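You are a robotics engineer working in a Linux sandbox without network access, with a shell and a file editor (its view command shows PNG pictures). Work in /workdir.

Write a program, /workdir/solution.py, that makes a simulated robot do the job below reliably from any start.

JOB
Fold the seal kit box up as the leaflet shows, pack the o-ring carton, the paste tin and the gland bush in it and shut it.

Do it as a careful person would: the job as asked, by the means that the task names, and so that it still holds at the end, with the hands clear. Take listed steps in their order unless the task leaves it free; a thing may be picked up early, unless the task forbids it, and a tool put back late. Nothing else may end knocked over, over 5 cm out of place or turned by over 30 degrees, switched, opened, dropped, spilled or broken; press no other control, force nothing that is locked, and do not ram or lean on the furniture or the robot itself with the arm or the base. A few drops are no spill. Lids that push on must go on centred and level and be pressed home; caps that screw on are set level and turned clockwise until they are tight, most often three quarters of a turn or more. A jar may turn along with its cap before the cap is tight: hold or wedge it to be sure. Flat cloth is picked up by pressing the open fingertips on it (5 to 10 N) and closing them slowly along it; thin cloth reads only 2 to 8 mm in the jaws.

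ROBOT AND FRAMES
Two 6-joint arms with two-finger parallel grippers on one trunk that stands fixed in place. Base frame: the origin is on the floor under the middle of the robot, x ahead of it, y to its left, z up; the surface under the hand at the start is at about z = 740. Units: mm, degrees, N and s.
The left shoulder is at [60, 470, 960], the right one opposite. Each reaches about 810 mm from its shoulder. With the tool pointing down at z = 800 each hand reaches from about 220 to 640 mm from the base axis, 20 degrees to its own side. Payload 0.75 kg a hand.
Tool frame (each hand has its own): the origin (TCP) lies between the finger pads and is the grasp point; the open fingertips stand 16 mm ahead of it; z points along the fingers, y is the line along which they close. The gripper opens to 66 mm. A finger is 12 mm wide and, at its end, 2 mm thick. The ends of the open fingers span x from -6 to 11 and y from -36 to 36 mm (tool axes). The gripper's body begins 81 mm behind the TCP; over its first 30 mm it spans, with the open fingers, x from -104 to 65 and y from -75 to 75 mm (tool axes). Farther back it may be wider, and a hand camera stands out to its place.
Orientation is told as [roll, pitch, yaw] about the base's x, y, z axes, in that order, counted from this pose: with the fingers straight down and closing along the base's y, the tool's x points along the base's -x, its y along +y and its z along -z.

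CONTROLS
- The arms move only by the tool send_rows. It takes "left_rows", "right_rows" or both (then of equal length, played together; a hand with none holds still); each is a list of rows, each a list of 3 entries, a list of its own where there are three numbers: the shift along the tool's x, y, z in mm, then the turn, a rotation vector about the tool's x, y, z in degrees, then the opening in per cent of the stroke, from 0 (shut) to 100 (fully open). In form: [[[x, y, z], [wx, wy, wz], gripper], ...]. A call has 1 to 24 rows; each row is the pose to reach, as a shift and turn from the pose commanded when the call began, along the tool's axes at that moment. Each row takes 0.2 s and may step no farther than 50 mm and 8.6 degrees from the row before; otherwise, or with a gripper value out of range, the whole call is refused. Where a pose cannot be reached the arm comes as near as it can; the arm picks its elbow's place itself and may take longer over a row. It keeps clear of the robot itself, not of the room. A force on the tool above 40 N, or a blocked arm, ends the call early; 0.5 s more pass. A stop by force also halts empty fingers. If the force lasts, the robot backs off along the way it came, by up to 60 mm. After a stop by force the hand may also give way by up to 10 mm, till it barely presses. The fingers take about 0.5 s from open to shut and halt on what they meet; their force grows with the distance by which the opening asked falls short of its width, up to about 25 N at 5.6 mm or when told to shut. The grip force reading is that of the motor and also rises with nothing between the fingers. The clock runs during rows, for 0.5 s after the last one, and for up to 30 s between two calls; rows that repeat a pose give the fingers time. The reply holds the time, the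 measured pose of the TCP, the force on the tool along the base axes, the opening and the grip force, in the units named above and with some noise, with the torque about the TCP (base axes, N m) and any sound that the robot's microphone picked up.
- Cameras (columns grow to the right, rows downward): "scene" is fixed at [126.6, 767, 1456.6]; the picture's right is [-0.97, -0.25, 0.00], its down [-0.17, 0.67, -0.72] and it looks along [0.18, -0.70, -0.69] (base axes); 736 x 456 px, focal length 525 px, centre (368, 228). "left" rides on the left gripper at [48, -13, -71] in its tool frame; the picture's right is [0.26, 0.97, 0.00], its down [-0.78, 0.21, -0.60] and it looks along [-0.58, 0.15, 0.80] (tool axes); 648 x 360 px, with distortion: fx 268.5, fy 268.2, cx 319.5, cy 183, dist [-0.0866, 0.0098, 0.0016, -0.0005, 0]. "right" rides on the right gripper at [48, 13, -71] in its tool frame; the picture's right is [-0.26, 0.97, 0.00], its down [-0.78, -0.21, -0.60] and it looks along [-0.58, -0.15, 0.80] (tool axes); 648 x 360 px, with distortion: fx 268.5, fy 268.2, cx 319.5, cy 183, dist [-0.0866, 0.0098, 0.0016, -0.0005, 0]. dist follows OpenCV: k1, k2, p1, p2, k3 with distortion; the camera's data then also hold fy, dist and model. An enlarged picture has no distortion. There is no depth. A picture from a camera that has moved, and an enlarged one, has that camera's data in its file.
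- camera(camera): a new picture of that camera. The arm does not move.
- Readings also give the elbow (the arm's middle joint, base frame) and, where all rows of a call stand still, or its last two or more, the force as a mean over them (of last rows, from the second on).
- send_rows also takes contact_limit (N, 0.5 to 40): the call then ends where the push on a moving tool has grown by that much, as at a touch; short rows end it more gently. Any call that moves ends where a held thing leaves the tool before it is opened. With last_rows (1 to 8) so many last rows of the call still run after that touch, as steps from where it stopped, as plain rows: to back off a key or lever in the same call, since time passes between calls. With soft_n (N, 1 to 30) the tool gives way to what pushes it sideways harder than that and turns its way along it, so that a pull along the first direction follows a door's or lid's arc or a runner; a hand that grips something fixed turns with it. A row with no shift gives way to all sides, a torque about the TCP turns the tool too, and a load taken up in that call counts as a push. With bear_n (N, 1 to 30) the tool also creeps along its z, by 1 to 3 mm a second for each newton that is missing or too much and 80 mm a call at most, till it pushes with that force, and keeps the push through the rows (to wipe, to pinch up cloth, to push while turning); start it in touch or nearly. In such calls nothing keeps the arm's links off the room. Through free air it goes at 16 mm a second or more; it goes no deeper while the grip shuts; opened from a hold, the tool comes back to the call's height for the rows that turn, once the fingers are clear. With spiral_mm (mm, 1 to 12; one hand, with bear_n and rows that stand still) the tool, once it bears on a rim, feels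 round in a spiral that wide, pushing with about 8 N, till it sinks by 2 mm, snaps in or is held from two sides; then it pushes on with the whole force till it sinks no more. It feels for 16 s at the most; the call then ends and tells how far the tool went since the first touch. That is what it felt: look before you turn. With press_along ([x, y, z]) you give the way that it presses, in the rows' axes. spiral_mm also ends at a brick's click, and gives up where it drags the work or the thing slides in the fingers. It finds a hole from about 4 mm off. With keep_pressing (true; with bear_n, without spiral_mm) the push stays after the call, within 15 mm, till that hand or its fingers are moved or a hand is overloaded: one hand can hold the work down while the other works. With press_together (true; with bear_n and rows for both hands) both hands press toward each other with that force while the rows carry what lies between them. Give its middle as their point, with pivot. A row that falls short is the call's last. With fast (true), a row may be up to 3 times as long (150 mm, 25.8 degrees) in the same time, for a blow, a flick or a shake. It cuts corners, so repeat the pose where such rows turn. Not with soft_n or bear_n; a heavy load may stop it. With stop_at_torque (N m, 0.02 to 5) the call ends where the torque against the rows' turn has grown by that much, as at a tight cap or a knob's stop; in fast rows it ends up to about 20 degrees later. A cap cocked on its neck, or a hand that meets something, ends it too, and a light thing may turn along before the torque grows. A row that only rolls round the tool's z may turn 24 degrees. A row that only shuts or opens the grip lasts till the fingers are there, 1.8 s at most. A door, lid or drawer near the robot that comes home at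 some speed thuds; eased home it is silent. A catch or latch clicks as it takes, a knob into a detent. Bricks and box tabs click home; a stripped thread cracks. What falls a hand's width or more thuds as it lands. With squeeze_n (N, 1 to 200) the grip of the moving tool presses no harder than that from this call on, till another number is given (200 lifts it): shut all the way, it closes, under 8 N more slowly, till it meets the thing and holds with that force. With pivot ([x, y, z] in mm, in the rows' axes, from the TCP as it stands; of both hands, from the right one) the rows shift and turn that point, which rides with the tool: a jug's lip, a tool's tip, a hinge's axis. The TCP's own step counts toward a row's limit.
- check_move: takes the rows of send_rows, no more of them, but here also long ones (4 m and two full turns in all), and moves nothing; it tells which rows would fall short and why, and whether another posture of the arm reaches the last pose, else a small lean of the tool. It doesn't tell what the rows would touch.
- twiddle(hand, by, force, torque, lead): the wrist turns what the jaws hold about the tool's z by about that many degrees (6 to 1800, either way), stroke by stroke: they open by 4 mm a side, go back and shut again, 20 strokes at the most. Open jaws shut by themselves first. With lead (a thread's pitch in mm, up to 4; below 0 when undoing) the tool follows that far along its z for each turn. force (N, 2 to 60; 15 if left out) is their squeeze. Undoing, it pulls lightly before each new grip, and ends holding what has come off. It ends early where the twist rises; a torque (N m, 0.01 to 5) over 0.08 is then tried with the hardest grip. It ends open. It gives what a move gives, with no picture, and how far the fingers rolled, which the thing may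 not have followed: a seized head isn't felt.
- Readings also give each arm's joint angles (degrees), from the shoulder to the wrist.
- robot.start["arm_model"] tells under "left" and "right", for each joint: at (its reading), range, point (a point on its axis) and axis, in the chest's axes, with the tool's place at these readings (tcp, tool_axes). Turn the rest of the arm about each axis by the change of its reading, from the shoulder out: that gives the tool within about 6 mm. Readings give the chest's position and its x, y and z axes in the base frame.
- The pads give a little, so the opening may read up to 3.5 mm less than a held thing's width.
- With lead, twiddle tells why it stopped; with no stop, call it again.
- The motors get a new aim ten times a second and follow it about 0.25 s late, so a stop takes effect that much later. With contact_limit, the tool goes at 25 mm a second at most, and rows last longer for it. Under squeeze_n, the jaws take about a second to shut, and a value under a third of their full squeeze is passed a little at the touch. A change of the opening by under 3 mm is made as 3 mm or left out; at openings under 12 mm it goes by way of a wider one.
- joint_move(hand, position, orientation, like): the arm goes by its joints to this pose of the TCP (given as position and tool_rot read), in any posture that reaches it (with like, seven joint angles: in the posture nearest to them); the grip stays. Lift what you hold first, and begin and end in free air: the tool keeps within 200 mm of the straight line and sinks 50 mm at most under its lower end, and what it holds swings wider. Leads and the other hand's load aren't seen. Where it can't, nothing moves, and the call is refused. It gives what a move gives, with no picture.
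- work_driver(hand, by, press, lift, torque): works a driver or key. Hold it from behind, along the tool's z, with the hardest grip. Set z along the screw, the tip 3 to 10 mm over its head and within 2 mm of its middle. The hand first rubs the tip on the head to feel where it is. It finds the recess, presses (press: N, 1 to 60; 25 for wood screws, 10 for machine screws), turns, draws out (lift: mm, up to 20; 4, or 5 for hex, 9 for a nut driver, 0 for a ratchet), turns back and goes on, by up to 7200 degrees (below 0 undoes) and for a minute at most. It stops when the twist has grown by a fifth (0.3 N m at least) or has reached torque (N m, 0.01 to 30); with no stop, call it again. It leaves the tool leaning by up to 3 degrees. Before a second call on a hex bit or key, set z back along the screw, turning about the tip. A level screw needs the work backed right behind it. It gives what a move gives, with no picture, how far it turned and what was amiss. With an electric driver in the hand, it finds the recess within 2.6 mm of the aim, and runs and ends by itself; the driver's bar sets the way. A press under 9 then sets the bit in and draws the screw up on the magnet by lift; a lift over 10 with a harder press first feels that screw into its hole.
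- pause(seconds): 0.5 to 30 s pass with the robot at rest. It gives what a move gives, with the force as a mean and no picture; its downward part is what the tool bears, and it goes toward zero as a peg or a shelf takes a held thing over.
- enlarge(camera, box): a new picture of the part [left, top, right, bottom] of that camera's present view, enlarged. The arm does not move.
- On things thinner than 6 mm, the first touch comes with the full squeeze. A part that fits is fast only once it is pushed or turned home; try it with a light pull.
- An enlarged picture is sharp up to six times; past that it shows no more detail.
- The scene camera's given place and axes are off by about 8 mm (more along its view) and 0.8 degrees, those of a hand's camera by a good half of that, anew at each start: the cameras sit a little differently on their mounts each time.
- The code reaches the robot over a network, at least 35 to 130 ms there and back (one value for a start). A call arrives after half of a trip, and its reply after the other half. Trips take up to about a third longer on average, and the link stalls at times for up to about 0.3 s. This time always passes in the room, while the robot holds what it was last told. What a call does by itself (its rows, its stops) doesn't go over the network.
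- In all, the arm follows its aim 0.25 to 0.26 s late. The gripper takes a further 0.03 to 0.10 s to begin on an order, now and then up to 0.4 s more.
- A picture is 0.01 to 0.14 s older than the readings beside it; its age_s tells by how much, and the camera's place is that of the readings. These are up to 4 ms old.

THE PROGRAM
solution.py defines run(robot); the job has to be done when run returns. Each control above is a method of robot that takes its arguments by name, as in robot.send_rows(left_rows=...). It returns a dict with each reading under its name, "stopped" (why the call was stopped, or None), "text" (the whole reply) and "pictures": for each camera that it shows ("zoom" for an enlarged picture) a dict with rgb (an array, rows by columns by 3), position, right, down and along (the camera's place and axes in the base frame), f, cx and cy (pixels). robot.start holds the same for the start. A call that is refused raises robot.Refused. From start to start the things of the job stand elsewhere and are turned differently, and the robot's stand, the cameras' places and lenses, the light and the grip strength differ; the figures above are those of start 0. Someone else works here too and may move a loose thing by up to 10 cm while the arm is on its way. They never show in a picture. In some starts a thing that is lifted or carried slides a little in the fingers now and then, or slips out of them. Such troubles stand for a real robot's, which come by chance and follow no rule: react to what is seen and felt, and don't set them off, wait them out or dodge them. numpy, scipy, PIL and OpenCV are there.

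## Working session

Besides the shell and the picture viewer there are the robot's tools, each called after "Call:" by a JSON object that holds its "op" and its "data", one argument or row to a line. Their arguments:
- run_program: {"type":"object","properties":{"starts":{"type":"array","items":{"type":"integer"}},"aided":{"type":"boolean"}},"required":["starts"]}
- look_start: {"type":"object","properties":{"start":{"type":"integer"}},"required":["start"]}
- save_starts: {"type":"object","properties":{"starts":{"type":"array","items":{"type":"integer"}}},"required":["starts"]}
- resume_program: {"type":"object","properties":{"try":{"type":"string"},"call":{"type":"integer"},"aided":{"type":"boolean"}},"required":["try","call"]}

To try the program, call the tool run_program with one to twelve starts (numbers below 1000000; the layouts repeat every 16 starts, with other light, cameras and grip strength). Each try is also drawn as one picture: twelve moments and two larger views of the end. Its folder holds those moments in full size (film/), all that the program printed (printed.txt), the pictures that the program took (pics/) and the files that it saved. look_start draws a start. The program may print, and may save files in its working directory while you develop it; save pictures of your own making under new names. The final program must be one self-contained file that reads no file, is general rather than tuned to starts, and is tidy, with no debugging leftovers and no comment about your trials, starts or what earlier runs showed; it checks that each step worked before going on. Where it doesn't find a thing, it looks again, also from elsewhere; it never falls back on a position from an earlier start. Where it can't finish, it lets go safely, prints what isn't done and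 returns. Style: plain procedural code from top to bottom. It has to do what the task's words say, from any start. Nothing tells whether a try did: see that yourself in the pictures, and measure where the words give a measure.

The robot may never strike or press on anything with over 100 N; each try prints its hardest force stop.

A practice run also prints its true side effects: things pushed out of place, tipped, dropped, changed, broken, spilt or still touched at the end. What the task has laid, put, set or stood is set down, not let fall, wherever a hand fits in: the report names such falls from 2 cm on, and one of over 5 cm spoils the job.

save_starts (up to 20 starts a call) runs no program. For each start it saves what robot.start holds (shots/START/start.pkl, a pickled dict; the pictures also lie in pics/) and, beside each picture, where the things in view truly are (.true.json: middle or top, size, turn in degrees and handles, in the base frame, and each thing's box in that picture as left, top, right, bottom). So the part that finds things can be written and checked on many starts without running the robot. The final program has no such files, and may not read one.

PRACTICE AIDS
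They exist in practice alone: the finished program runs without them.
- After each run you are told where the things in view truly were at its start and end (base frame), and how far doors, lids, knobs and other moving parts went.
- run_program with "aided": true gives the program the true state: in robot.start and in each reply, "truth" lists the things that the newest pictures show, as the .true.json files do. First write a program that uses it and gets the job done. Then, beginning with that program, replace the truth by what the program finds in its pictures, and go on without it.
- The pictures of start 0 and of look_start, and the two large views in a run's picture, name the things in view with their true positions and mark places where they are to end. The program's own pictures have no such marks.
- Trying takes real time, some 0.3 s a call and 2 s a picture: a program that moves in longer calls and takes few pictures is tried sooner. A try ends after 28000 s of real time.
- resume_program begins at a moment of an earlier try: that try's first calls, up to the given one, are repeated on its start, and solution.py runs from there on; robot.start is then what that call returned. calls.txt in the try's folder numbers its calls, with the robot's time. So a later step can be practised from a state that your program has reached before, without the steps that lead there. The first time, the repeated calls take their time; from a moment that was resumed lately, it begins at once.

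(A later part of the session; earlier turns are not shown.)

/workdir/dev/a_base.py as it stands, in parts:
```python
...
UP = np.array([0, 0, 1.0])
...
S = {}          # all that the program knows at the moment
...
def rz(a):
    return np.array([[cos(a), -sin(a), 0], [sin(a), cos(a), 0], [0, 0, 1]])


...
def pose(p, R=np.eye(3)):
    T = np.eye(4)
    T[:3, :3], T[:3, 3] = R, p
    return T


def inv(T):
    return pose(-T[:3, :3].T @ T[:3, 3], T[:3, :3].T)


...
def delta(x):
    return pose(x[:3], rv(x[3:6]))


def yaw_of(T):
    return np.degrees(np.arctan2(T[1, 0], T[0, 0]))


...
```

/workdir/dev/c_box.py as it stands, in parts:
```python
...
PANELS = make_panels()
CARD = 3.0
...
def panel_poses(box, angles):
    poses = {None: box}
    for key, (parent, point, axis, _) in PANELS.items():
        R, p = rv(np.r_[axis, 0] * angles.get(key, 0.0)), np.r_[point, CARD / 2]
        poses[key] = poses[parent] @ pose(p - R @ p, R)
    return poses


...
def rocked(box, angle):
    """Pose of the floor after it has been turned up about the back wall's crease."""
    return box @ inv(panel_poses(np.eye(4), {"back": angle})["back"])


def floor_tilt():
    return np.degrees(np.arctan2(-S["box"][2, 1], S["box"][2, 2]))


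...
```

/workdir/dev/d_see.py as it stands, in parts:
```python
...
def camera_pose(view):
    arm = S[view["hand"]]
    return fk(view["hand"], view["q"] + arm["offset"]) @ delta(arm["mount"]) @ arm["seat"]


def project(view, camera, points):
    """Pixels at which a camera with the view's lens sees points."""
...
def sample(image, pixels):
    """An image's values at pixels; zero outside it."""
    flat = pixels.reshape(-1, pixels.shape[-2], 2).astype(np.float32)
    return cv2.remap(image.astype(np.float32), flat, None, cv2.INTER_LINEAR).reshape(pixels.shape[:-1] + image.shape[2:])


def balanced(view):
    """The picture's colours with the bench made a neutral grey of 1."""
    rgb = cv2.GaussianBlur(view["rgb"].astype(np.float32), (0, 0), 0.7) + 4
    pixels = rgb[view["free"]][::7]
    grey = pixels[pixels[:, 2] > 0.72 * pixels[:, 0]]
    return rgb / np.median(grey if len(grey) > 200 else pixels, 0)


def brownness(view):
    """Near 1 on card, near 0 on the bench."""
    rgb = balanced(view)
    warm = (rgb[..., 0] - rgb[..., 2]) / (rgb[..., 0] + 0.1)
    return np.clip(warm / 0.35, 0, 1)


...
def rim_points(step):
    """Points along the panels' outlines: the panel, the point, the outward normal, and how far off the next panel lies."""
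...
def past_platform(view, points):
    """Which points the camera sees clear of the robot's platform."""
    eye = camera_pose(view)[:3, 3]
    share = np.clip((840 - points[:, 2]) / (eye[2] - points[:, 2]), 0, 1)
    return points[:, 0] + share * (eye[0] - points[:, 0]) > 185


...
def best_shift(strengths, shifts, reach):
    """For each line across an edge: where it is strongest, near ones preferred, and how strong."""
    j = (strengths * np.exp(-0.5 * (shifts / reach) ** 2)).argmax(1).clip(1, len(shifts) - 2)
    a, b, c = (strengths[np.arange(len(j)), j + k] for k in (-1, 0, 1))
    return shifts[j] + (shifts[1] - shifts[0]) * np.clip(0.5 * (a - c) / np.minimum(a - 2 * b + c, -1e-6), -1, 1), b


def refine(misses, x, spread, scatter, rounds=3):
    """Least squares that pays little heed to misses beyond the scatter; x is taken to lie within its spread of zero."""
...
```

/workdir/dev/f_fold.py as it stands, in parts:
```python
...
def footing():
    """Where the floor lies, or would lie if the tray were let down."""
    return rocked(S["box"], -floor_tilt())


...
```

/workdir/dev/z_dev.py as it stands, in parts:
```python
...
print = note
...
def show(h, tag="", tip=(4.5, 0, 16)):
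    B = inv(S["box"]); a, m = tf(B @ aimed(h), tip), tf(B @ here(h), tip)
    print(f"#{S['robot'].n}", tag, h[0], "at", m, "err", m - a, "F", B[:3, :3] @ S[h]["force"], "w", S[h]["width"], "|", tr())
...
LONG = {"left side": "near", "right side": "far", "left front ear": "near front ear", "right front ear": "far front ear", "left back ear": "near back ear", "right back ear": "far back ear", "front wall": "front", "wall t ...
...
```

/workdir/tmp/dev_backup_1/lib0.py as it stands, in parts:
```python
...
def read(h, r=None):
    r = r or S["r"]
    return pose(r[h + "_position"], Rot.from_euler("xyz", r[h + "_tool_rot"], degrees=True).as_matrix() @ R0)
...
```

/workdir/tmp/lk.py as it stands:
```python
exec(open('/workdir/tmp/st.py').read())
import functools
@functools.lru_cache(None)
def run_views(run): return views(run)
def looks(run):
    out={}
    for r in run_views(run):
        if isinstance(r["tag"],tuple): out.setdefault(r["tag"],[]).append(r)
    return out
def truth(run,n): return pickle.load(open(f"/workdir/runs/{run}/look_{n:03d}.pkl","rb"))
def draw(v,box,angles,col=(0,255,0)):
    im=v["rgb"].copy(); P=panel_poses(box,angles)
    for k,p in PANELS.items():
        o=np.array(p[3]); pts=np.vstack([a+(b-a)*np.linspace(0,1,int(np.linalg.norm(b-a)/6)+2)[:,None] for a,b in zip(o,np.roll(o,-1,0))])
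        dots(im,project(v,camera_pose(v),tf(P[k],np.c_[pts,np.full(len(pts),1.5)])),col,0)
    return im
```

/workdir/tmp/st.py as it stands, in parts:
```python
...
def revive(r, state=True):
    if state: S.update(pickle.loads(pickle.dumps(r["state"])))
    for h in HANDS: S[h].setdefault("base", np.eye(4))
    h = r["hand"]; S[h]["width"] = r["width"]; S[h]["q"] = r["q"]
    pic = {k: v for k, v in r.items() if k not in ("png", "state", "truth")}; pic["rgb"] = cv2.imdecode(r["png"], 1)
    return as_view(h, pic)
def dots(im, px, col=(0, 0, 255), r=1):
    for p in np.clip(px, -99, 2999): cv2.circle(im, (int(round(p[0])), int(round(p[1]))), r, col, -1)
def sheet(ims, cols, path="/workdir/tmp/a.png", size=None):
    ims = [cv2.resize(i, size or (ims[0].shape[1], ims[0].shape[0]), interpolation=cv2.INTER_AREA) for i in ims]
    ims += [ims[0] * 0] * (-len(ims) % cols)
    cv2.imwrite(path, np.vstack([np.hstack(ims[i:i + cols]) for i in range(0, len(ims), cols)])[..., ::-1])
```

View /workdir/tmp/a.png

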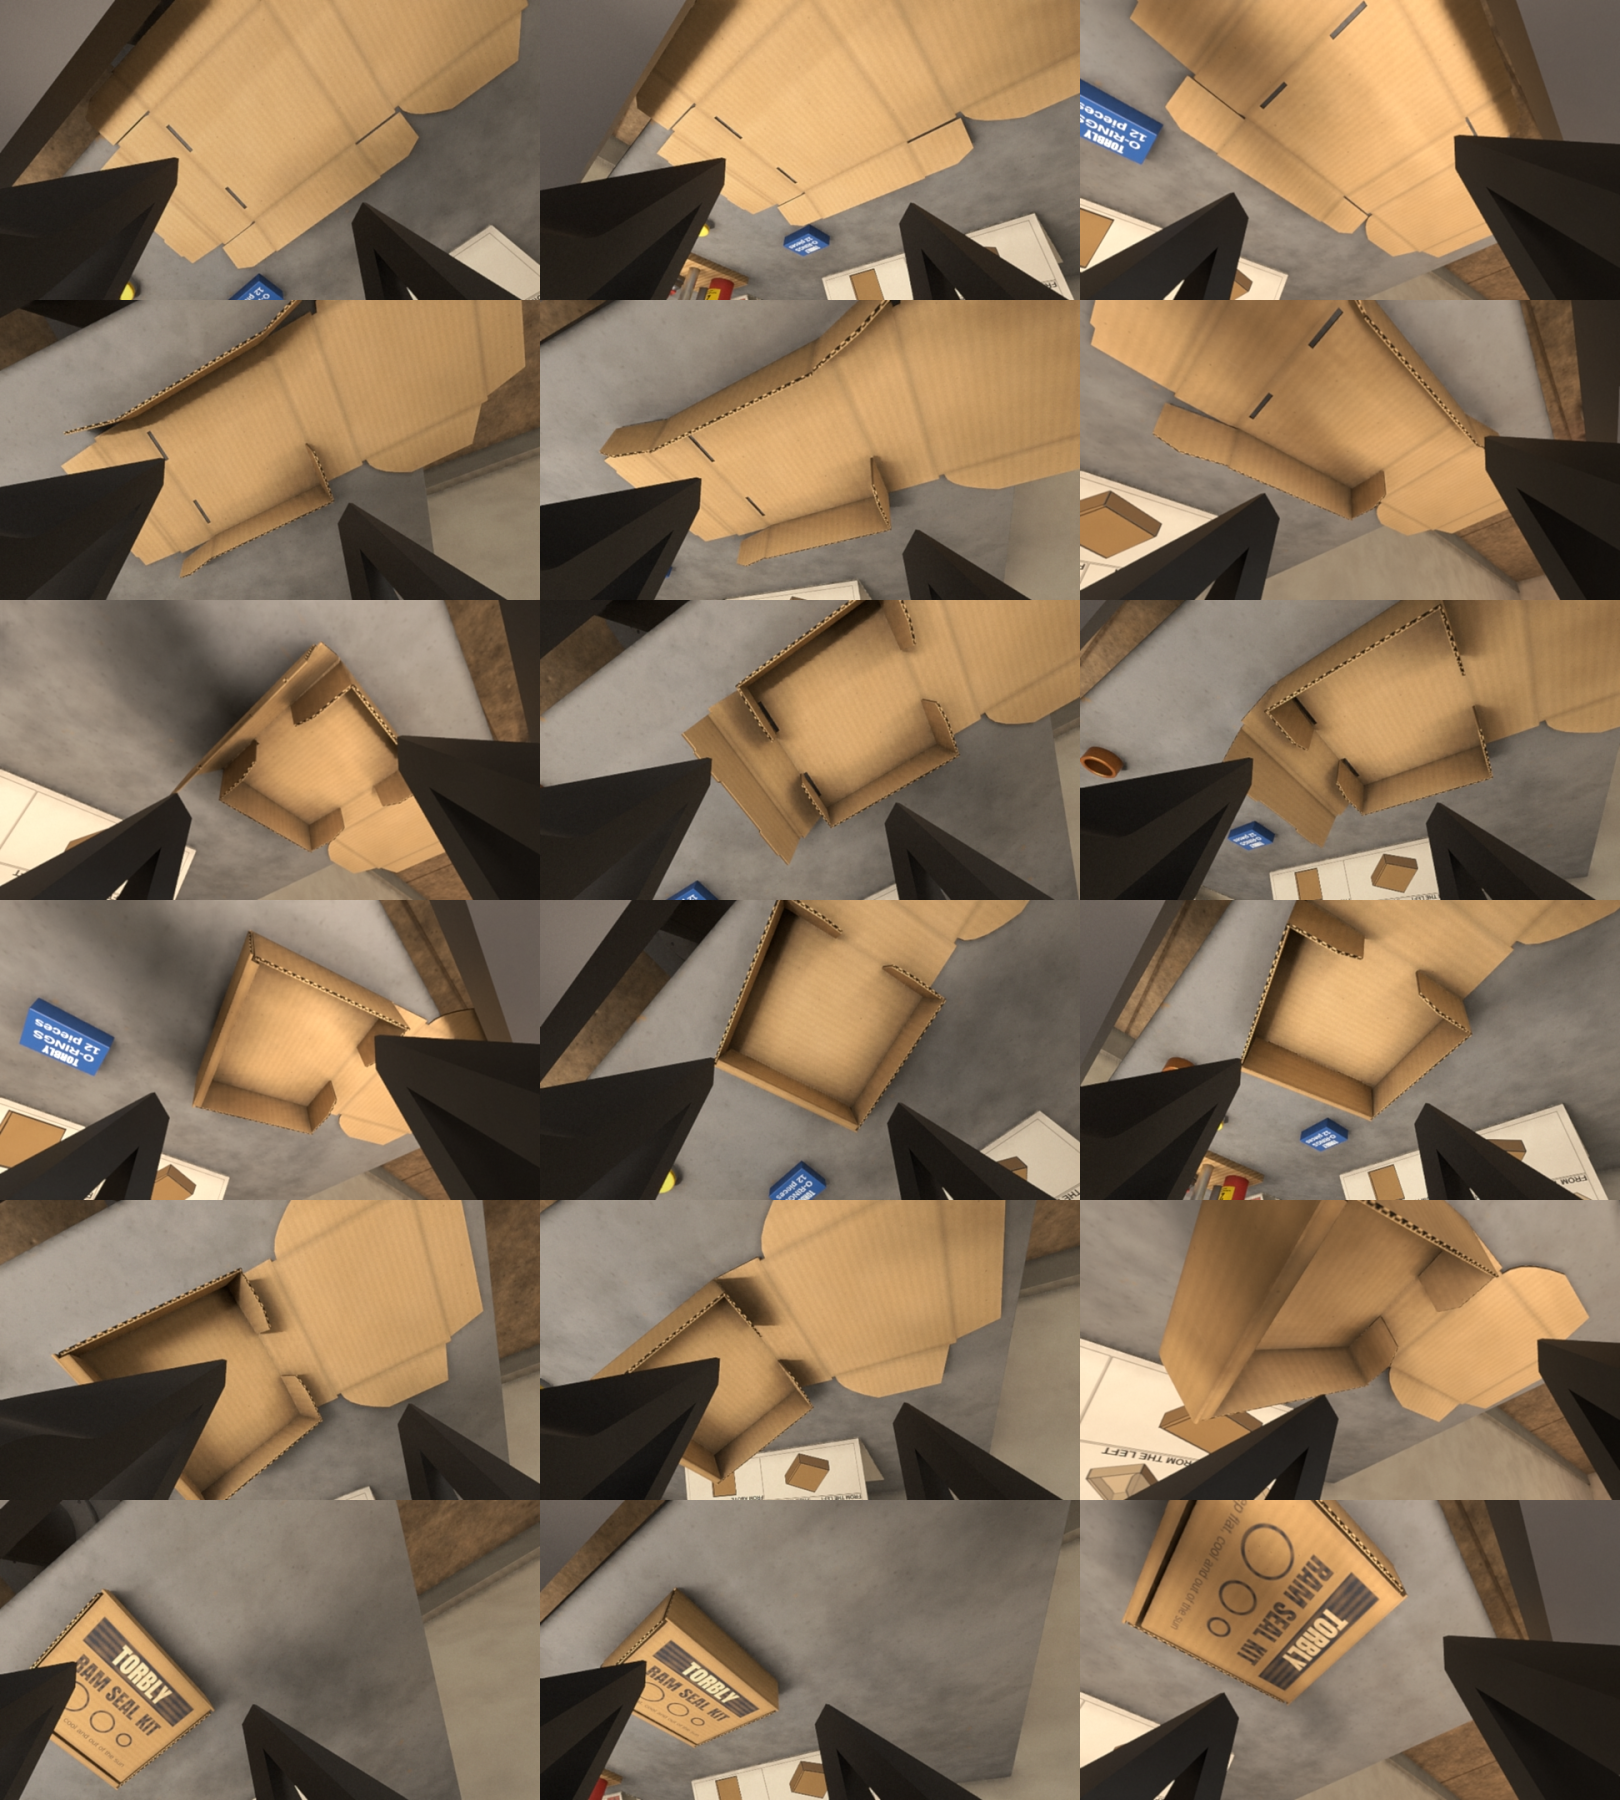

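```bash
cd /workdir; cat > dev/d_track.py <<'E'


# ---------------------------------------------------------------- following the box as it is folded

KEYS = list(PANELS)


def make_edges():
    """Points on the panels' outlines: the panel's number, the point, the outward normal, and the number of the crease or -1."""
    found = []
    for key, point, normal, off in zip(*rim_points(5.0)):
        on = [k for k in KEYS[1:] if off < 3 and key in (k, PANELS[k][0]) and abs(np.cross(np.r_[PANELS[k][2], 0], point - np.r_[PANELS[k][1], 0])[2]) < 1.5]
        found.append((KEYS.index(key), point * [1, 1, 0.5], normal, KEYS.index(on[0]) if on else -1))
    return [np.array(column) for column in zip(*found)]


def make_faces():
    """For each panel, a map in steps of 1 mm of where it is."""
    faces = np.zeros((len(KEYS), 540, 290), np.uint8)
    for face, key in zip(faces, KEYS):
        cv2.fillPoly(face, [np.round(np.array(PANELS[key][3]) + [145, 200]).astype(np.int32)], 1)
    return np.array([cv2.erode(face, np.ones((3, 3))) for face in faces])


EDGES, FACES = make_edges(), make_faces()


def family(key):
    """A panel with all that hang on it."""
    return [key] + [k for child in KEYS if PANELS[child][0] == key for k in family(child)]


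def stacked(box, angles):
    poses = panel_poses(box, angles)
    return np.array([poses[k] for k in KEYS])


def placed(poses, panels, points):
    return np.einsum("nij,nj->ni", poses[panels, :3, :3], points) + poses[panels, :3, 3]


def edges_in_sight(view, box, angles, keys=KEYS):
    """The edge points of some panels that a camera sees: their panels' numbers, and their places and outward normals on them."""
    poses, folds = stacked(box, angles), np.array([angles[k] for k in KEYS] + [0.0])
    use = np.isin(EDGES[0], [KEYS.index(k) for k in keys]) & ((EDGES[3] < 0) | (folds[EDGES[3]] > 30))
    panels, points, normals, creases = (column[use] for column in EDGES)
    frames = np.linalg.inv(poses)
    eyes = frames[:, :3, :3] @ view["pose"][:3, 3] + frames[:, :3, 3]
    sight = eyes[panels] - points
    face = np.sign(sight[:, 2:])
    points = points + 1.5 * face * UP * ((creases >= 0) | ((sight * normals).sum(1) < 0))[:, None]
    points = points + normals * np.where(face > 0, -1.5, 1.0) * np.tan(np.radians(folds[creases].clip(0, 100) / 2))[:, None]
    world = placed(poses, panels, points)
    local = world @ frames[:, :3, :3].transpose(0, 2, 1) + frames[:, None, :3, 3]
    rays = eyes[:, None] - local
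    share = (CARD / 2 - local[..., 2]) / (rays[..., 2] + 1e-6)
    x, y = ((local[..., i] + share * rays[..., i] + shift).clip(0, size).round().astype(int) for i, shift, size in ((0, 145, 289), (1, 200, 539)))
    hidden = (FACES[np.arange(len(KEYS))[:, None], y, x] > 0) & (share > 0.002) & (share < 1)
    seen = ~hidden.any(0) & past_platform(view, world)
    return panels[seen], points[seen], normals[seen]


def with_slopes(view):
    """The view with its camera's pose, and with how fast brightness and brownness change across its picture."""
    rgb, brown = balanced(view), brownness(view)
    slopes = [cv2.Sobel(image, cv2.CV_32F, *way) / 8 for image in (np.log(rgb[..., 0] + 0.05), brown) for way in ((1, 0), (0, 1))]
    free = cv2.erode(view["free"].astype(np.float32), np.ones((7, 7)))
    return dict(view, pose=camera_pose(view), slopes=np.dstack(slopes), where=np.dstack([free, cv2.dilate(brown, np.ones((7, 7)))]))


def edge_lines(view, poses, edges):
    """Where edge points lie in a picture, and the directions across their edges."""
    panels, points, normals = edges
    p, ahead = (project(view, view["pose"], placed(poses, panels, P)) for P in (points, points + np.cross(UP, normals)))
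    n = (ahead - p) @ [[0, 1], [-1, 0]]
    return p, n / (np.linalg.norm(n, axis=1)[:, None] + 1e-9)


def edge_strength(view, p, n, shifts):
    """How much the picture has of an edge of card at each shift along each line, from 0 to 1, and whether it shows the place."""
    pixels = p[:, None] + n[:, None] * shifts[:, None]
    slopes, where = sample(view["slopes"], pixels), sample(view["where"], pixels)
    across = np.abs((slopes.reshape(*pixels.shape[:2], 2, 2) * n[:, None, None]).sum(3)).sum(2)
    strength = cv2.GaussianBlur(across, (9, 1), 2.0, borderType=cv2.BORDER_REPLICATE) * where[..., 0] * where[..., 1]
    return strength / (strength + 0.04), where[..., 0] > 0.99


def support(views, box, angles, keys=KEYS, slack=2.0):
    """How many edge points of some panels the pictures bear out, and how many they show."""
    borne = shown = 0
    for view in views:
        edges = edges_in_sight(view, box, angles, keys)
        if len(edges[0]):
            strength, free = edge_strength(view, *edge_lines(view, stacked(box, angles), edges), np.arange(-slack, slack + 0.1, 0.5))
            free = free.all(1)
            borne, shown = borne + strength[free].max(1).sum(), shown + free.sum()
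    return borne, shown


def seek_angle(views, key, low, high, doubt):
    """Set a panel to the angle that the pictures bear out best; each degree of change has to be worth the doubt."""
    def merit(angle):
        borne, shown = support(views, S["box"], {**S["angles"], key: angle}, family(key))
        return borne - 0.42 * shown - doubt * min(abs(angle - S["angles"][key]), 30)
    S["angles"][key] = max([S["angles"][key], *np.arange(low, high, 2.5)], key=merit)


def seek_place(views, reach, turn):
    """Shift the box to where the pictures bear its edges out best."""
    ticks, best = np.arange(-reach, reach + 1, 2.0), []
    shifts = np.stack(np.meshgrid(ticks, ticks, [0]), -1).reshape(-1, 3)
    for yaw in np.arange(-turn, turn + 0.1, 1.0):
        box, total = pose(S["box"][:3, 3], rz(yaw) @ S["box"][:3, :3]), 0
        for view in views:
            edges, poses = edges_in_sight(view, box, S["angles"]), stacked(box, S["angles"])
            p, n = edge_lines(view, poses, edges)
            rates = np.stack([((edge_lines(view, pose(e) @ poses, edges)[0] - p) * n).sum(1) for e in np.eye(3)[:2]], 1)
            steps = np.arange(-3 * reach, 3 * reach + 0.1, 0.5)
            strength, free = edge_strength(view, p, n, steps)
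            index = (2 * (rates @ shifts[:, :2].T + 3 * reach)).round().astype(int).clip(0, len(steps) - 1)
            total = total + np.take_along_axis((cv2.dilate(strength, np.ones((1, 5))) - 0.42) * free, index, 1).sum(0)
        best.append((total.max(), pose(shifts[total.argmax()]) @ box))
    S["box"] = max(best, key=lambda b: b[0])[1]


def fit_box(views, reaches, loose=()):
    """Refine the box's pose and angles, and the cameras' poses with them, on the edges found near where they should be."""
    start, tilt, before = footing(), floor_tilt(), dict(S["angles"])
    spread = np.r_[10, 10, 4, [15 if k in loose else 3 for k in KEYS[1:]], np.tile(np.repeat([0.6, 0.15], 3), len(views))]
    x = np.zeros(len(spread))

    def state(x):
        angles = {"floor": 0.0, **{k: before[k] + d for k, d in zip(KEYS[1:], x[3:])}}
        box = rocked(start @ pose([*x[:2], 0], rz(x[2])), (tilt > 5) * (tilt + angles["back"] - before["back"]))
        return box, angles, [dict(view, pose=view["pose"] @ delta(y)) for view, y in zip(views, x[len(KEYS) + 2:].reshape(-1, 6))]

    for reach in reaches:
        box, angles, posed = state(x)
        found = []
        for view in posed:
            edges = edges_in_sight(view, box, angles)
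            p, n = edge_lines(view, stacked(box, angles), edges)
            shifts = np.arange(-reach - 1, reach + 1.1, 0.5)
            strength, free = edge_strength(view, p, n, shifts)
            shift, best = best_shift(strength, shifts, 1.5 * reach)
            good = free.all(1) & (best > 0.35)
            found.append((edges[0][good], edges[1][good], (p + n * shift[:, None])[good], n[good]))

        def misses(x):
            box, angles, posed = state(x)
            poses = stacked(box, angles)
            return np.concatenate([((project(view, view["pose"], placed(poses, panels, points)) - targets) * n).sum(1) * 1.5 / reach
                                   for view, (panels, points, targets, n) in zip(posed, found)])
        x = refine(misses, x, spread, 0.6, 2)[0]
    S["box"], S["angles"], views[:] = state(x)


def track(views, key):
    views = [with_slopes(view) for view in views]
    seek_place(views, 12, 4)
    for k in family(key)[:1] if key != "floor" else []:
        seek_angle(views, k, -5, 125, 0.0)
    for k in KEYS[1:]:
        if k != "top":
            seek_angle(views, k, -35 if "ear" in k else -5, 125, 0.15)
    fit_box(views, (6, 4, 3), (key,))
    borne, shown = support(views, S["box"], S["angles"])
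    return borne / max(shown, 1), views
E
cat > tmp/tk.py <<'E'
exec(open('/workdir/tmp/lk.py').read())
import time
def one(run,n,key,rs,pick=(0,1,2),verbose=True):
    T=truth(run,n); left=[r for r in rs if r["hand"]=="left"]; right=[r for r in rs if r["hand"]=="right"]
    vs=[revive(r) for i,r in enumerate(left+right) if i in pick]
    a=S["angles"]
    if key=="inner" and a["front"]>30 and T["angles"]["front"]>60: a.update({"front":90,"top":88,"inner":90,"far":90,"near":90})
    if key=="lid": a.update(back=89,lid=92)
    if key=="back" and T["box"][2,2]<0.99: S["box"]=rocked(footing(),40); a["back"]=40
    t=time.time(); sc,vs=track(vs,key); t=time.time()-t
    d=inv(rocked(T["box"],-np.degrees(np.arctan2(-T["box"][2,1],T["box"][2,2]))))@footing()
    bad={k:f"{a:.0f}/{T['angles'][k]:.0f}" for k,a in S["angles"].items() if abs(a-T["angles"][k])>3}
    if verbose: print(n,key,f"sc {sc:.2f} d {d[0,3]:.1f} {d[1,3]:.1f} {yaw_of(d):.1f} key {S['angles'][key]-T['angles'][key]:.1f}",bad,f"{t:.1f}s",flush=True)
    return vs,T
if __name__=="__main__":
    run=sys.argv[1]; pick=tuple(map(int,sys.argv[2])); only=list(map(int,sys.argv[3:]))
    for (n,key),rs in looks(run).items():
        if not only or n in only: one(run,n,key,rs,pick)
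E
(timeout 500 python3 tmp/tk.py 060_start5 02 > tmp/o1.txt 2>&1 &); timeout 500 python3 tmp/tk.py 060_start12 02
```

```text
1 far sc 0.84 d 0.6 -0.2 0.3 key 0.2 {'near': '6/-0'} 3.5s
2 far sc 0.84 d 0.6 0.2 0.2 key 0.7 {'near': '7/0'} 4.3s
3 far sc 0.80 d 0.1 0.0 0.1 key -1.9 {} 4.8s
4 far sc 0.80 d -0.3 1.2 0.2 key -1.9 {} 4.4s
5 near sc 0.81 d -0.0 1.3 0.4 key -2.2 {} 4.4s
6 near sc 0.81 d 0.5 1.4 0.4 key -2.4 {} 4.5s
7 near sc 0.82 d 0.3 1.8 0.4 key 2.0 {} 4.2s
8 far sc 0.81 d 0.2 1.1 0.3 key -1.8 {} 3.4s
9 far back ear sc 0.80 d 0.3 1.5 0.2 key -1.2 {} 4.0s
10 near back ear sc 0.79 d 0.3 1.5 0.2 key 1.5 {} 3.9s
11 far front ear sc 0.78 d 0.3 1.4 0.3 key -0.8 {'inner': '-3/0'} 4.1s
12 near front ear sc 0.77 d -0.2 1.2 0.3 key -0.9 {} 4.2s
13 inner sc 0.77 d -0.7 0.7 0.1 key 2.4 {} 3.8s
14 inner sc 0.77 d -0.3 0.2 0.2 key 2.8 {} 4.5s
15 front sc 0.76 d -0.2 0.8 0.1 key 0.1 {} 4.1s
16 far sc 0.76 d 0.5 0.7 0.2 key -2.5 {} 3.5s
17 inner sc 0.72 d 0.9 0.4 0.1 key 3.5 {'top': '85/79', 'inner': '103/100', 'far front ear': '81/90', 'near front ear': '83/90'} 3.5s
18 inner sc 0.75 d 0.6 -0.2 0.3 key 12.1 {'top': '88/91', 'inner': '100/88', 'far front ear': '83/90', 'near front ear': '86/90'} 3.5s
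19 far sc 0.73 d 0.9 0.6 0.2 key -2.2 {'inner': '96/88', 'far front ear': '81/90', 'near front ear': '85/90'} 3.4s
20 back sc 0.71 d -1.1 -0.4 -0.0 key 0.0 {'inner': '37/90'} 5.1s
21 far wing sc 0.70 d -2.9 -0.9 -0.3 key 7.3 {'inner': '104/90', 'far wing': '8/0'} 4.6s
22 far wing sc 0.70 d -0.0 -0.1 0.2 key 21.6 {'inner': '40/90', 'far wing': '22/0'} 5.1s
23 far wing sc 0.67 d -0.8 -1.0 0.1 key 1.1 {'front': '95/89', 'lid': '1/-2', 'flap': '-3/0'} 5.1s
24 far wing sc 0.70 d 0.2 -0.3 0.4 key -2.9 {'inner': '44/90', 'far front ear': '100/90'} 4.2s
25 near wing sc 0.71 d 0.7 0.2 0.2 key -4.0 {'inner': '42/90', 'near front ear': '104/90', 'near wing': '16/20'} 4.8s
26 far wing sc 0.70 d -0.9 -0.7 0.1 key -3.5 {'front': '97/89', 'inner': '101/90', 'far front ear': '97/90', 'far wing': '88/91', 'near front ear': '100/90'} 5.6s
27 near wing sc 0.71 d 0.8 0.3 0.4 key -1.2 {'inner': '44/90', 'far front ear': '84/90'} 3.7s
28 flap sc 0.69 d -0.1 0.7 0.2 key 4.9 {'front': '99/89', 'inner': '100/90', 'flap': '24/19', 'far front ear': '100/90', 'far wing': '88/91', 'near front ear': '86/90'} 4.5s
29 flap sc 0.69 d -0.1 0.2 0.1 key -2.3 {'front': '99/89', 'inner': '97/90', 'far front ear': '99/90', 'far wing': '88/91'} 4.3s
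30 back sc 0.75 d 0.5 -0.3 0.3 key -0.3 {'far front ear': '83/90'} 3.6s
31 far sc 0.71 d 0.8 0.2 0.5 key -2.5 {'inner': '99/90', 'far front ear': '82/90', 'far wing': '88/91', 'near front ear': '85/90'} 3.8s
32 floor sc 0.71 d 0.1 0.9 0.3 key 0.0 {'inner': '101/90', 'far front ear': '83/90', 'far wing': '87/91', 'near front ear': '85/90'} 4.0s
33 floor sc 0.71 d 0.4 0.8 0.3 key 0.0 {'inner': '101/90', 'far front ear': '83/90', 'far wing': '88/91', 'near front ear': '85/90'} 5.1s
34 floor sc 0.72 d 0.4 0.9 0.3 key 0.0 {'inner': '101/90', 'far front ear': '81/90', 'far wing': '88/91', 'near front ear': '85/90'} 4.0s
35 lid sc 0.85 d -1.2 -0.1 0.3 key -0.0 {'far front ear': '95/90', 'far back ear': '82/90', 'far wing': '46/91', 'near': '94/90', 'near back ear': '86/90', 'near wing': '83/88'} 4.8s
```

```bash
cd /workdir; cat tmp/o1.txt | cut -c1-170; cat > tmp/t.py <<'E'
import sys; A=sys.argv[1:]; sys.argv=sys.argv[:1]
exec(open('/workdir/tmp/tk.py').read().split('if __name__')[0])
ims=[]
for (n,key),rs in looks(A[0]).items():
    if str(n) in A[2:]:
        vs,T=one(A[0],n,key,rs,tuple(map(int,A[1])))
        for v in vs:
            im=cv2.resize(v["rgb"],None,fx=1.25,fy=1.25)
            for box,ang,col in ((T["box"],T["angles"],(0,0,255)),(S["box"],S["angles"],(0,255,0))):
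                e=edges_in_sight(v,box,ang); dots(im,(edge_lines(v,stacked(box,ang),e)[0]+.5)*1.25-.5,col,1)
            ims.append(im)
sheet(ims,2)
E
timeout 100 python3 tmp/t.py 060_start12 02 7 22 28
```

```text
1 far sc 0.88 d 0.6 -0.5 0.3 key 0.8 {} 3.2s
2 far sc 0.88 d 0.7 -0.8 0.4 key 0.9 {'near': '3/0'} 3.8s
3 far sc 0.88 d 0.8 -0.8 0.4 key 0.9 {'near': '4/0'} 4.0s
4 far sc 0.83 d 0.4 -0.8 0.1 key -3.3 {'top': '-3/0', 'far': '85/88'} 4.6s
5 far sc 0.81 d 0.2 -0.3 0.0 key -1.9 {} 3.7s
6 near sc 0.82 d 0.3 -0.4 0.1 key -4.1 {'near': '6/10'} 4.3s
7 near sc 0.81 d 1.9 -0.1 0.2 key -6.1 {'near': '19/25'} 3.9s
8 near sc 0.81 d 0.7 -0.5 0.2 key 0.4 {'near back ear': '-3/-17'} 3.9s
9 far sc 0.81 d 1.4 -0.3 0.3 key -2.4 {} 3.8s
10 far back ear sc 0.81 d 1.7 -0.1 0.2 key -2.0 {} 4.0s
11 near back ear sc 0.80 d 1.5 -0.1 0.2 key 0.9 {} 3.9s
12 far front ear sc 0.79 d 1.3 0.1 0.1 key -0.8 {} 4.4s
13 near front ear sc 0.77 d 1.1 0.2 0.1 key -1.4 {} 4.2s
14 inner sc 0.77 d 0.8 -0.2 0.1 key 2.3 {} 4.4s
15 inner sc 0.77 d 0.8 -0.5 0.1 key 1.5 {} 4.2s
16 front sc 0.77 d 0.9 -0.4 0.1 key 1.0 {} 4.1s
17 far sc 0.81 d 1.3 -1.0 0.2 key -2.3 {} 3.7s
18 inner sc 0.53 d 2.0 -90.2 2.1 key -18.1 {'front': '111/6', 'inner': '28/46', 'far': '112/88', 'far back ear': '-1/88', 'near back ear': '2/88'} 3.3s
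19 inner sc 0.74 d 0.5 -0.9 0.1 key -0.1 {} 4.0s
20 far sc 0.75 d 1.6 -1.7 0.1 key -1.9 {} 4.8s
21 back sc 0.64 d 1.9 -1.3 0.5 key 55.1 {'back': '55/-0', 'far': '108/87', 'far back ear': '-17/88'} 4.5s
22 far wing sc 0.79 d 1.1 -0.7 0.1 key 0.9 {'near wing': '-3/0'} 4.1s
23 far wing sc 0.79 d 0.8 -1.0 0.2 key 1.2 {'near wing': '-3/0'} 5.7s
24 far wing sc 0.79 d 0.9 -1.0 0.2 key 0.9 {'near wing': '-3/0'} 5.1s
25 far wing sc 0.76 d 0.8 -0.9 0.4 key -4.5 {'far wing': '85/89'} 4.6s
26 near wing sc 0.76 d 0.7 -1.0 0.2 key -2.1 {} 4.4s
27 near wing sc 0.76 d 0.5 -1.3 0.0 key -3.9 {'flap': '-3/0', 'near wing': '24/28'} 4.1s
28 near wing sc 0.76 d 0.4 -1.0 0.2 key 2.4 {} 4.5s
29 flap sc 0.77 d 1.2 -0.7 0.4 key 7.6 {'flap': '27/20', 'far wing': '84/89'} 5.1s
30 flap sc 0.77 d 1.2 -1.2 0.3 key -2.3 {'far wing': '86/89'} 3.5s
31 back sc 0.77 d 1.0 -1.3 0.3 key 0.6 {'far wing': '86/89'} 3.4s
32 floor sc 0.74 d 1.3 -1.5 0.3 key 0.0 {'far wing': '86/89'} 3.4s
33 floor sc 0.74 d 1.8 -0.5 0.3 key 0.0 {'far wing': '86/89'} 4.7s
7 near sc 0.82 d 0.3 1.8 0.4 key 2.0 {} 4.4s
22 far wing sc 0.70 d -0.0 -0.1 0.2 key 21.6 {'inner': '40/90', 'far wing': '22/0'} 4.3s
28 flap sc 0.69 d -0.1 0.7 0.2 key 4.9 {'front': '99/89', 'inner': '100/90', 'flap': '24/19', 'far front ear': '100/90', 'far wing': '88/91', 'near front ear': '86/90'} 4.6s
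```

View /workdir/tmp/a.png

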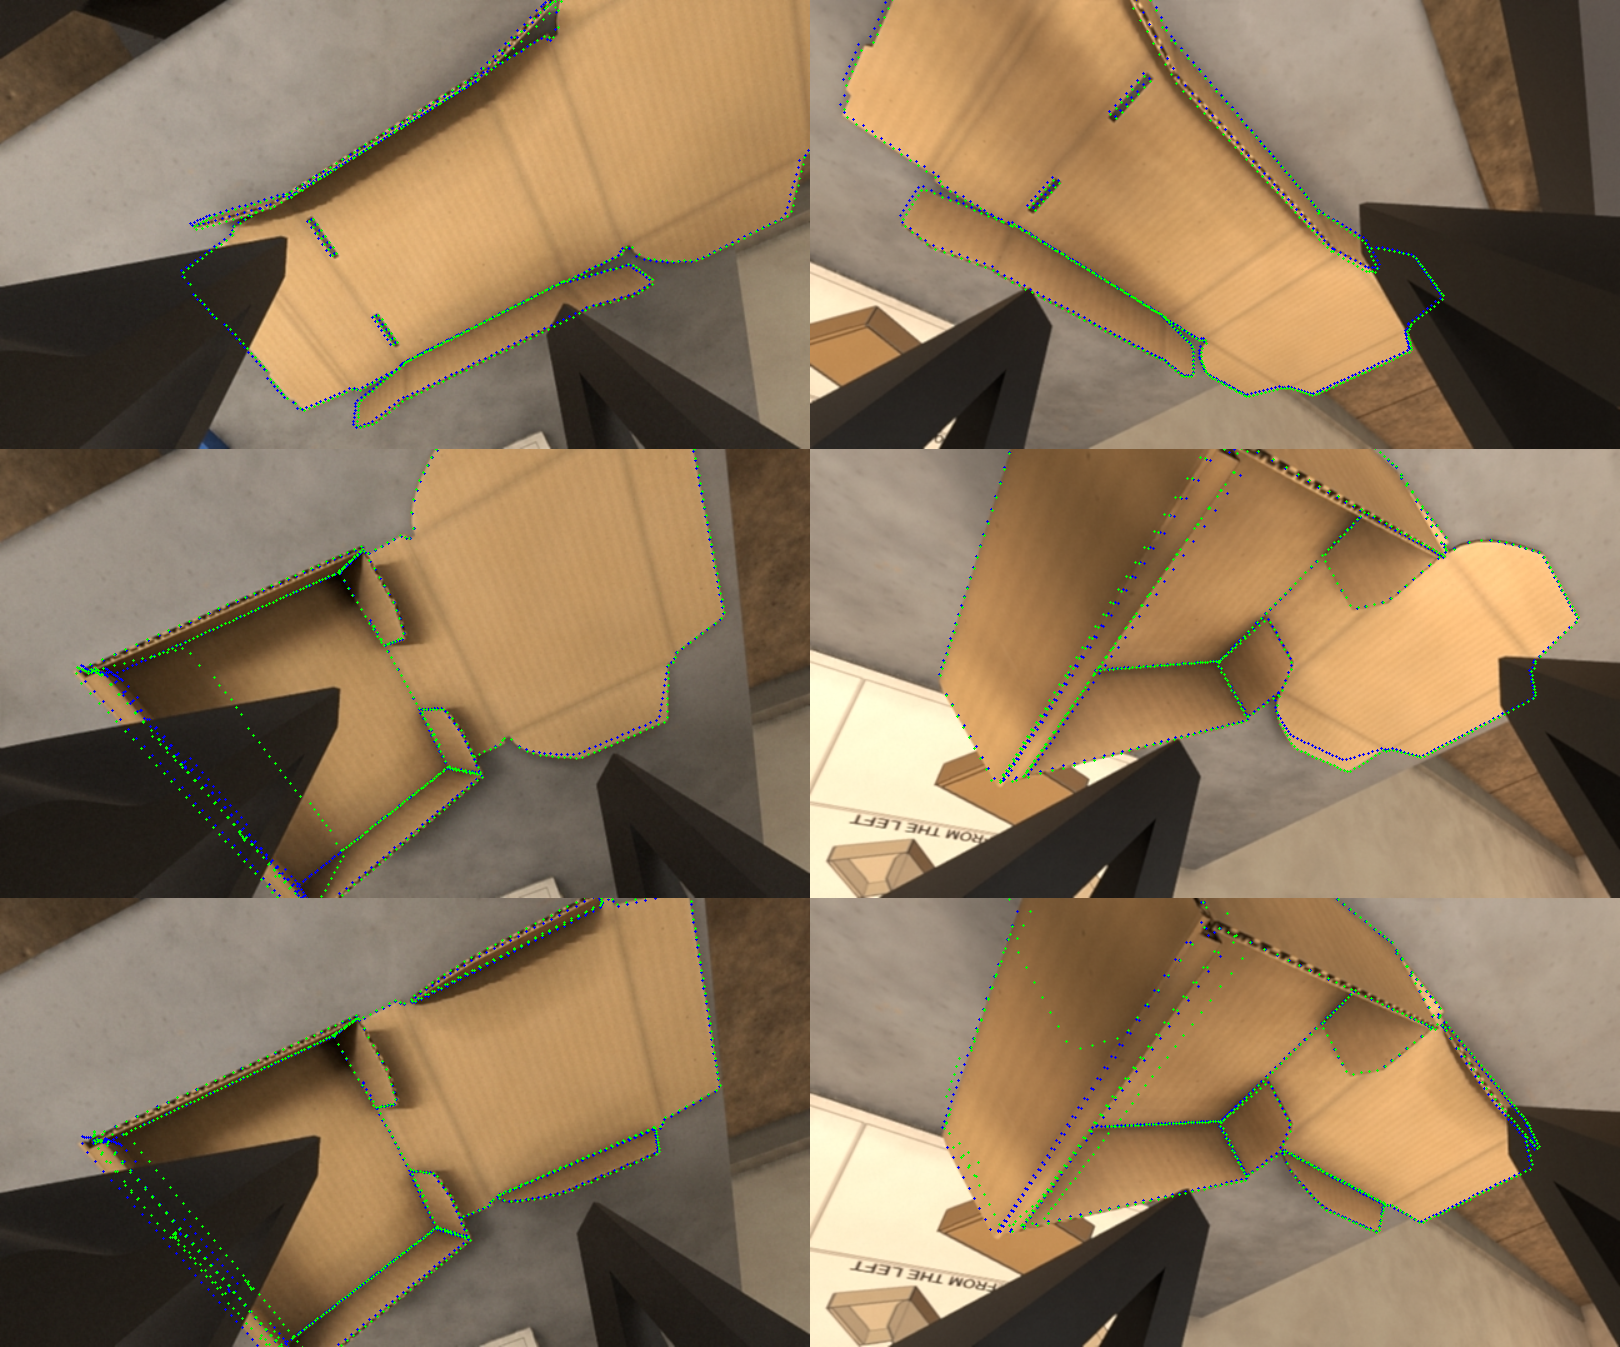

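```bash
cd /workdir; python3 - <<'E'
p='/workdir/dev/d_track.py'; s=open(p).read()
s=s.replace("""    points = points + 1.5 * face * UP * ((creases >= 0) | ((sight * normals).sum(1) < 0))[:, None]
""","""    points = points + face * UP * np.where((creases >= 0) | ((sight * normals).sum(1) < 0), 1.5, RIMK)[:, None]
""")
s=s.replace("KEYS = list(PANELS)\n","KEYS = list(PANELS)\nRIMK = -1.2\n")
s=s.replace("""    use = np.isin(EDGES[0], [KEYS.index(k) for k in keys]) &""","""    use = np.isin(EDGES[0], [KEYS.index(k) for k in keys if k not in S["locked"] or "ear" not in k]) &""")
s=s.replace("[15 if k in loose else 3 for k in KEYS[1:]]","[0.1 if k in S[\"locked\"] else 15 if k in loose else 3 for k in KEYS[1:]]")
s=s.replace("        x = refine(misses, x, spread, 0.6, 2)[0]\n    S[\"box\"], S[\"angles\"], views[:] = state(x)\n","        x, weight, _ = refine(misses, x, spread, 0.6, 1)\n    S[\"box\"], S[\"angles\"], views[:] = state(x)\n    return dict(zip(KEYS, np.sqrt(np.diag(np.linalg.inv(weight)))[2:]))\n")
a=s.index("def track(")
s=s[:a]+'''def share(views, keys=KEYS):
    borne, shown = support(views, S["box"], S["angles"], keys)
    return borne / shown if shown > 8 else 1.0


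def track(views, key):
    views = [with_slopes(view) for view in views]
    seek_place(views, 12, 4)
    for k in KEYS[1:]:
        if k not in S["locked"] + ("top",) and (k == key or share(views, [k]) < 0.55):
            seek_angle(views, k, -35 if "ear" in k else -5, 125, 0.15 * (k != key))
    doubt = fit_box(views, (6, 5, 4, 3), (key,))
    return share(views), views, doubt
'''
open(p,'w').write(s)
p='/workdir/tmp/tk.py'; s=open(p).read()
s=s.replace('''    t=time.time(); sc,vs=track''','''    S["locked"]=("front","top","inner","far","near","far front ear","near front ear") if a["top"]>70 else ()
    if key=="back" and S["locked"]==(): key="floor"
    t=time.time(); sc,vs,db=track''')
s=s.replace('''if abs(a-T["angles"][k])>3}''','''if abs(a-T["angles"][k])>3 and k not in S["locked"] and (k=="floor" or SH[k] in T["truth"])}''')
s=s.replace('''key {S['angles'][key]-T['angles'][key]:.1f}",bad,f"{t:.1f}s"''','''key {S['angles'][key]-T['angles'][key]:.1f}~{db[key]:.1f} of {T['angles'][key]:.0f}",bad''')
s=s.replace("def one(",'''exec([l for l in open("/workdir/dev/z_dev.py") if l.startswith("LONG")][0]); SH={v:k for k,v in LONG.items()}; RES=[]
def one(''').replace("    return vs,T\n","    RES.append((d[0,3],d[1,3],yaw_of(d),S['angles'][key]-T['angles'][key] if key in SH and SH[key] in T['truth'] and key not in S['locked'] else 0,t))\n    return vs,T\n")
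s=s.replace('''        if not only or n in only: one(run,n,key,rs,pick)''','''        if not only or n in only: one(run,n,key,rs,pick,"Q" not in os.environ)
    R=np.array(RES); R=R[np.abs(R[:,1])<20]; print(run,pick,"mean",R.mean(0).round(2).tolist(),"sd",R.std(0).round(2).tolist(),"max",np.abs(R).max(0).round(1).tolist())''').replace("import time","import time,os")
open(p,'w').write(s)
E
export OMP_NUM_THREADS=1 OPENBLAS_NUM_THREADS=1; (for p in 0 1 02 12; do Q=1 timeout 200 python3 tmp/tk.py 060_start5 $p; done > tmp/o1.txt 2>&1 &); for p in 0 1 02 12; do Q=1 timeout 200 python3 tmp/tk.py 060_start12 $p; done; sleep 5; cat tmp/o1.txt
```

```text
060_start12 (0,) mean [-0.53, -0.09, 0.17, -0.62, 0.37] sd [0.68, 0.67, 0.18, 5.01, 0.07] max [2.2, 2.2, 0.5, 26.0, 0.5]
060_start12 (1,) mean [0.14, -0.12, 0.19, -1.48, 0.38] sd [0.69, 0.56, 0.12, 5.37, 0.09] max [1.7, 1.4, 0.4, 22.1, 0.6]
060_start12 (0, 2) mean [-0.23, 0.2, 0.19, 0.14, 0.68] sd [0.7, 0.93, 0.18, 1.77, 0.12] max [2.8, 2.1, 0.4, 5.7, 0.9]
060_start12 (1, 2) mean [0.18, 0.16, 0.21, -0.01, 0.79] sd [0.84, 0.75, 0.15, 1.49, 0.17] max [2.8, 1.9, 0.5, 5.4, 1.1]
060_start5 (0,) mean [0.4, -0.34, 0.16, 0.11, 0.42] sd [0.71, 0.56, 0.19, 5.28, 0.08] max [3.1, 2.2, 0.7, 21.3, 0.8]
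060_start5 (1,) mean [1.15, -0.59, 0.37, 6.17, 0.39] sd [1.08, 0.62, 0.18, 24.66, 0.09] max [2.9, 1.6, 0.8, 92.7, 0.8]
060_start5 (0, 2) mean [1.04, -0.88, 0.19, 0.15, 0.7] sd [0.45, 0.54, 0.13, 2.47, 0.14] max [2.7, 1.9, 0.5, 9.4, 1.2]
```

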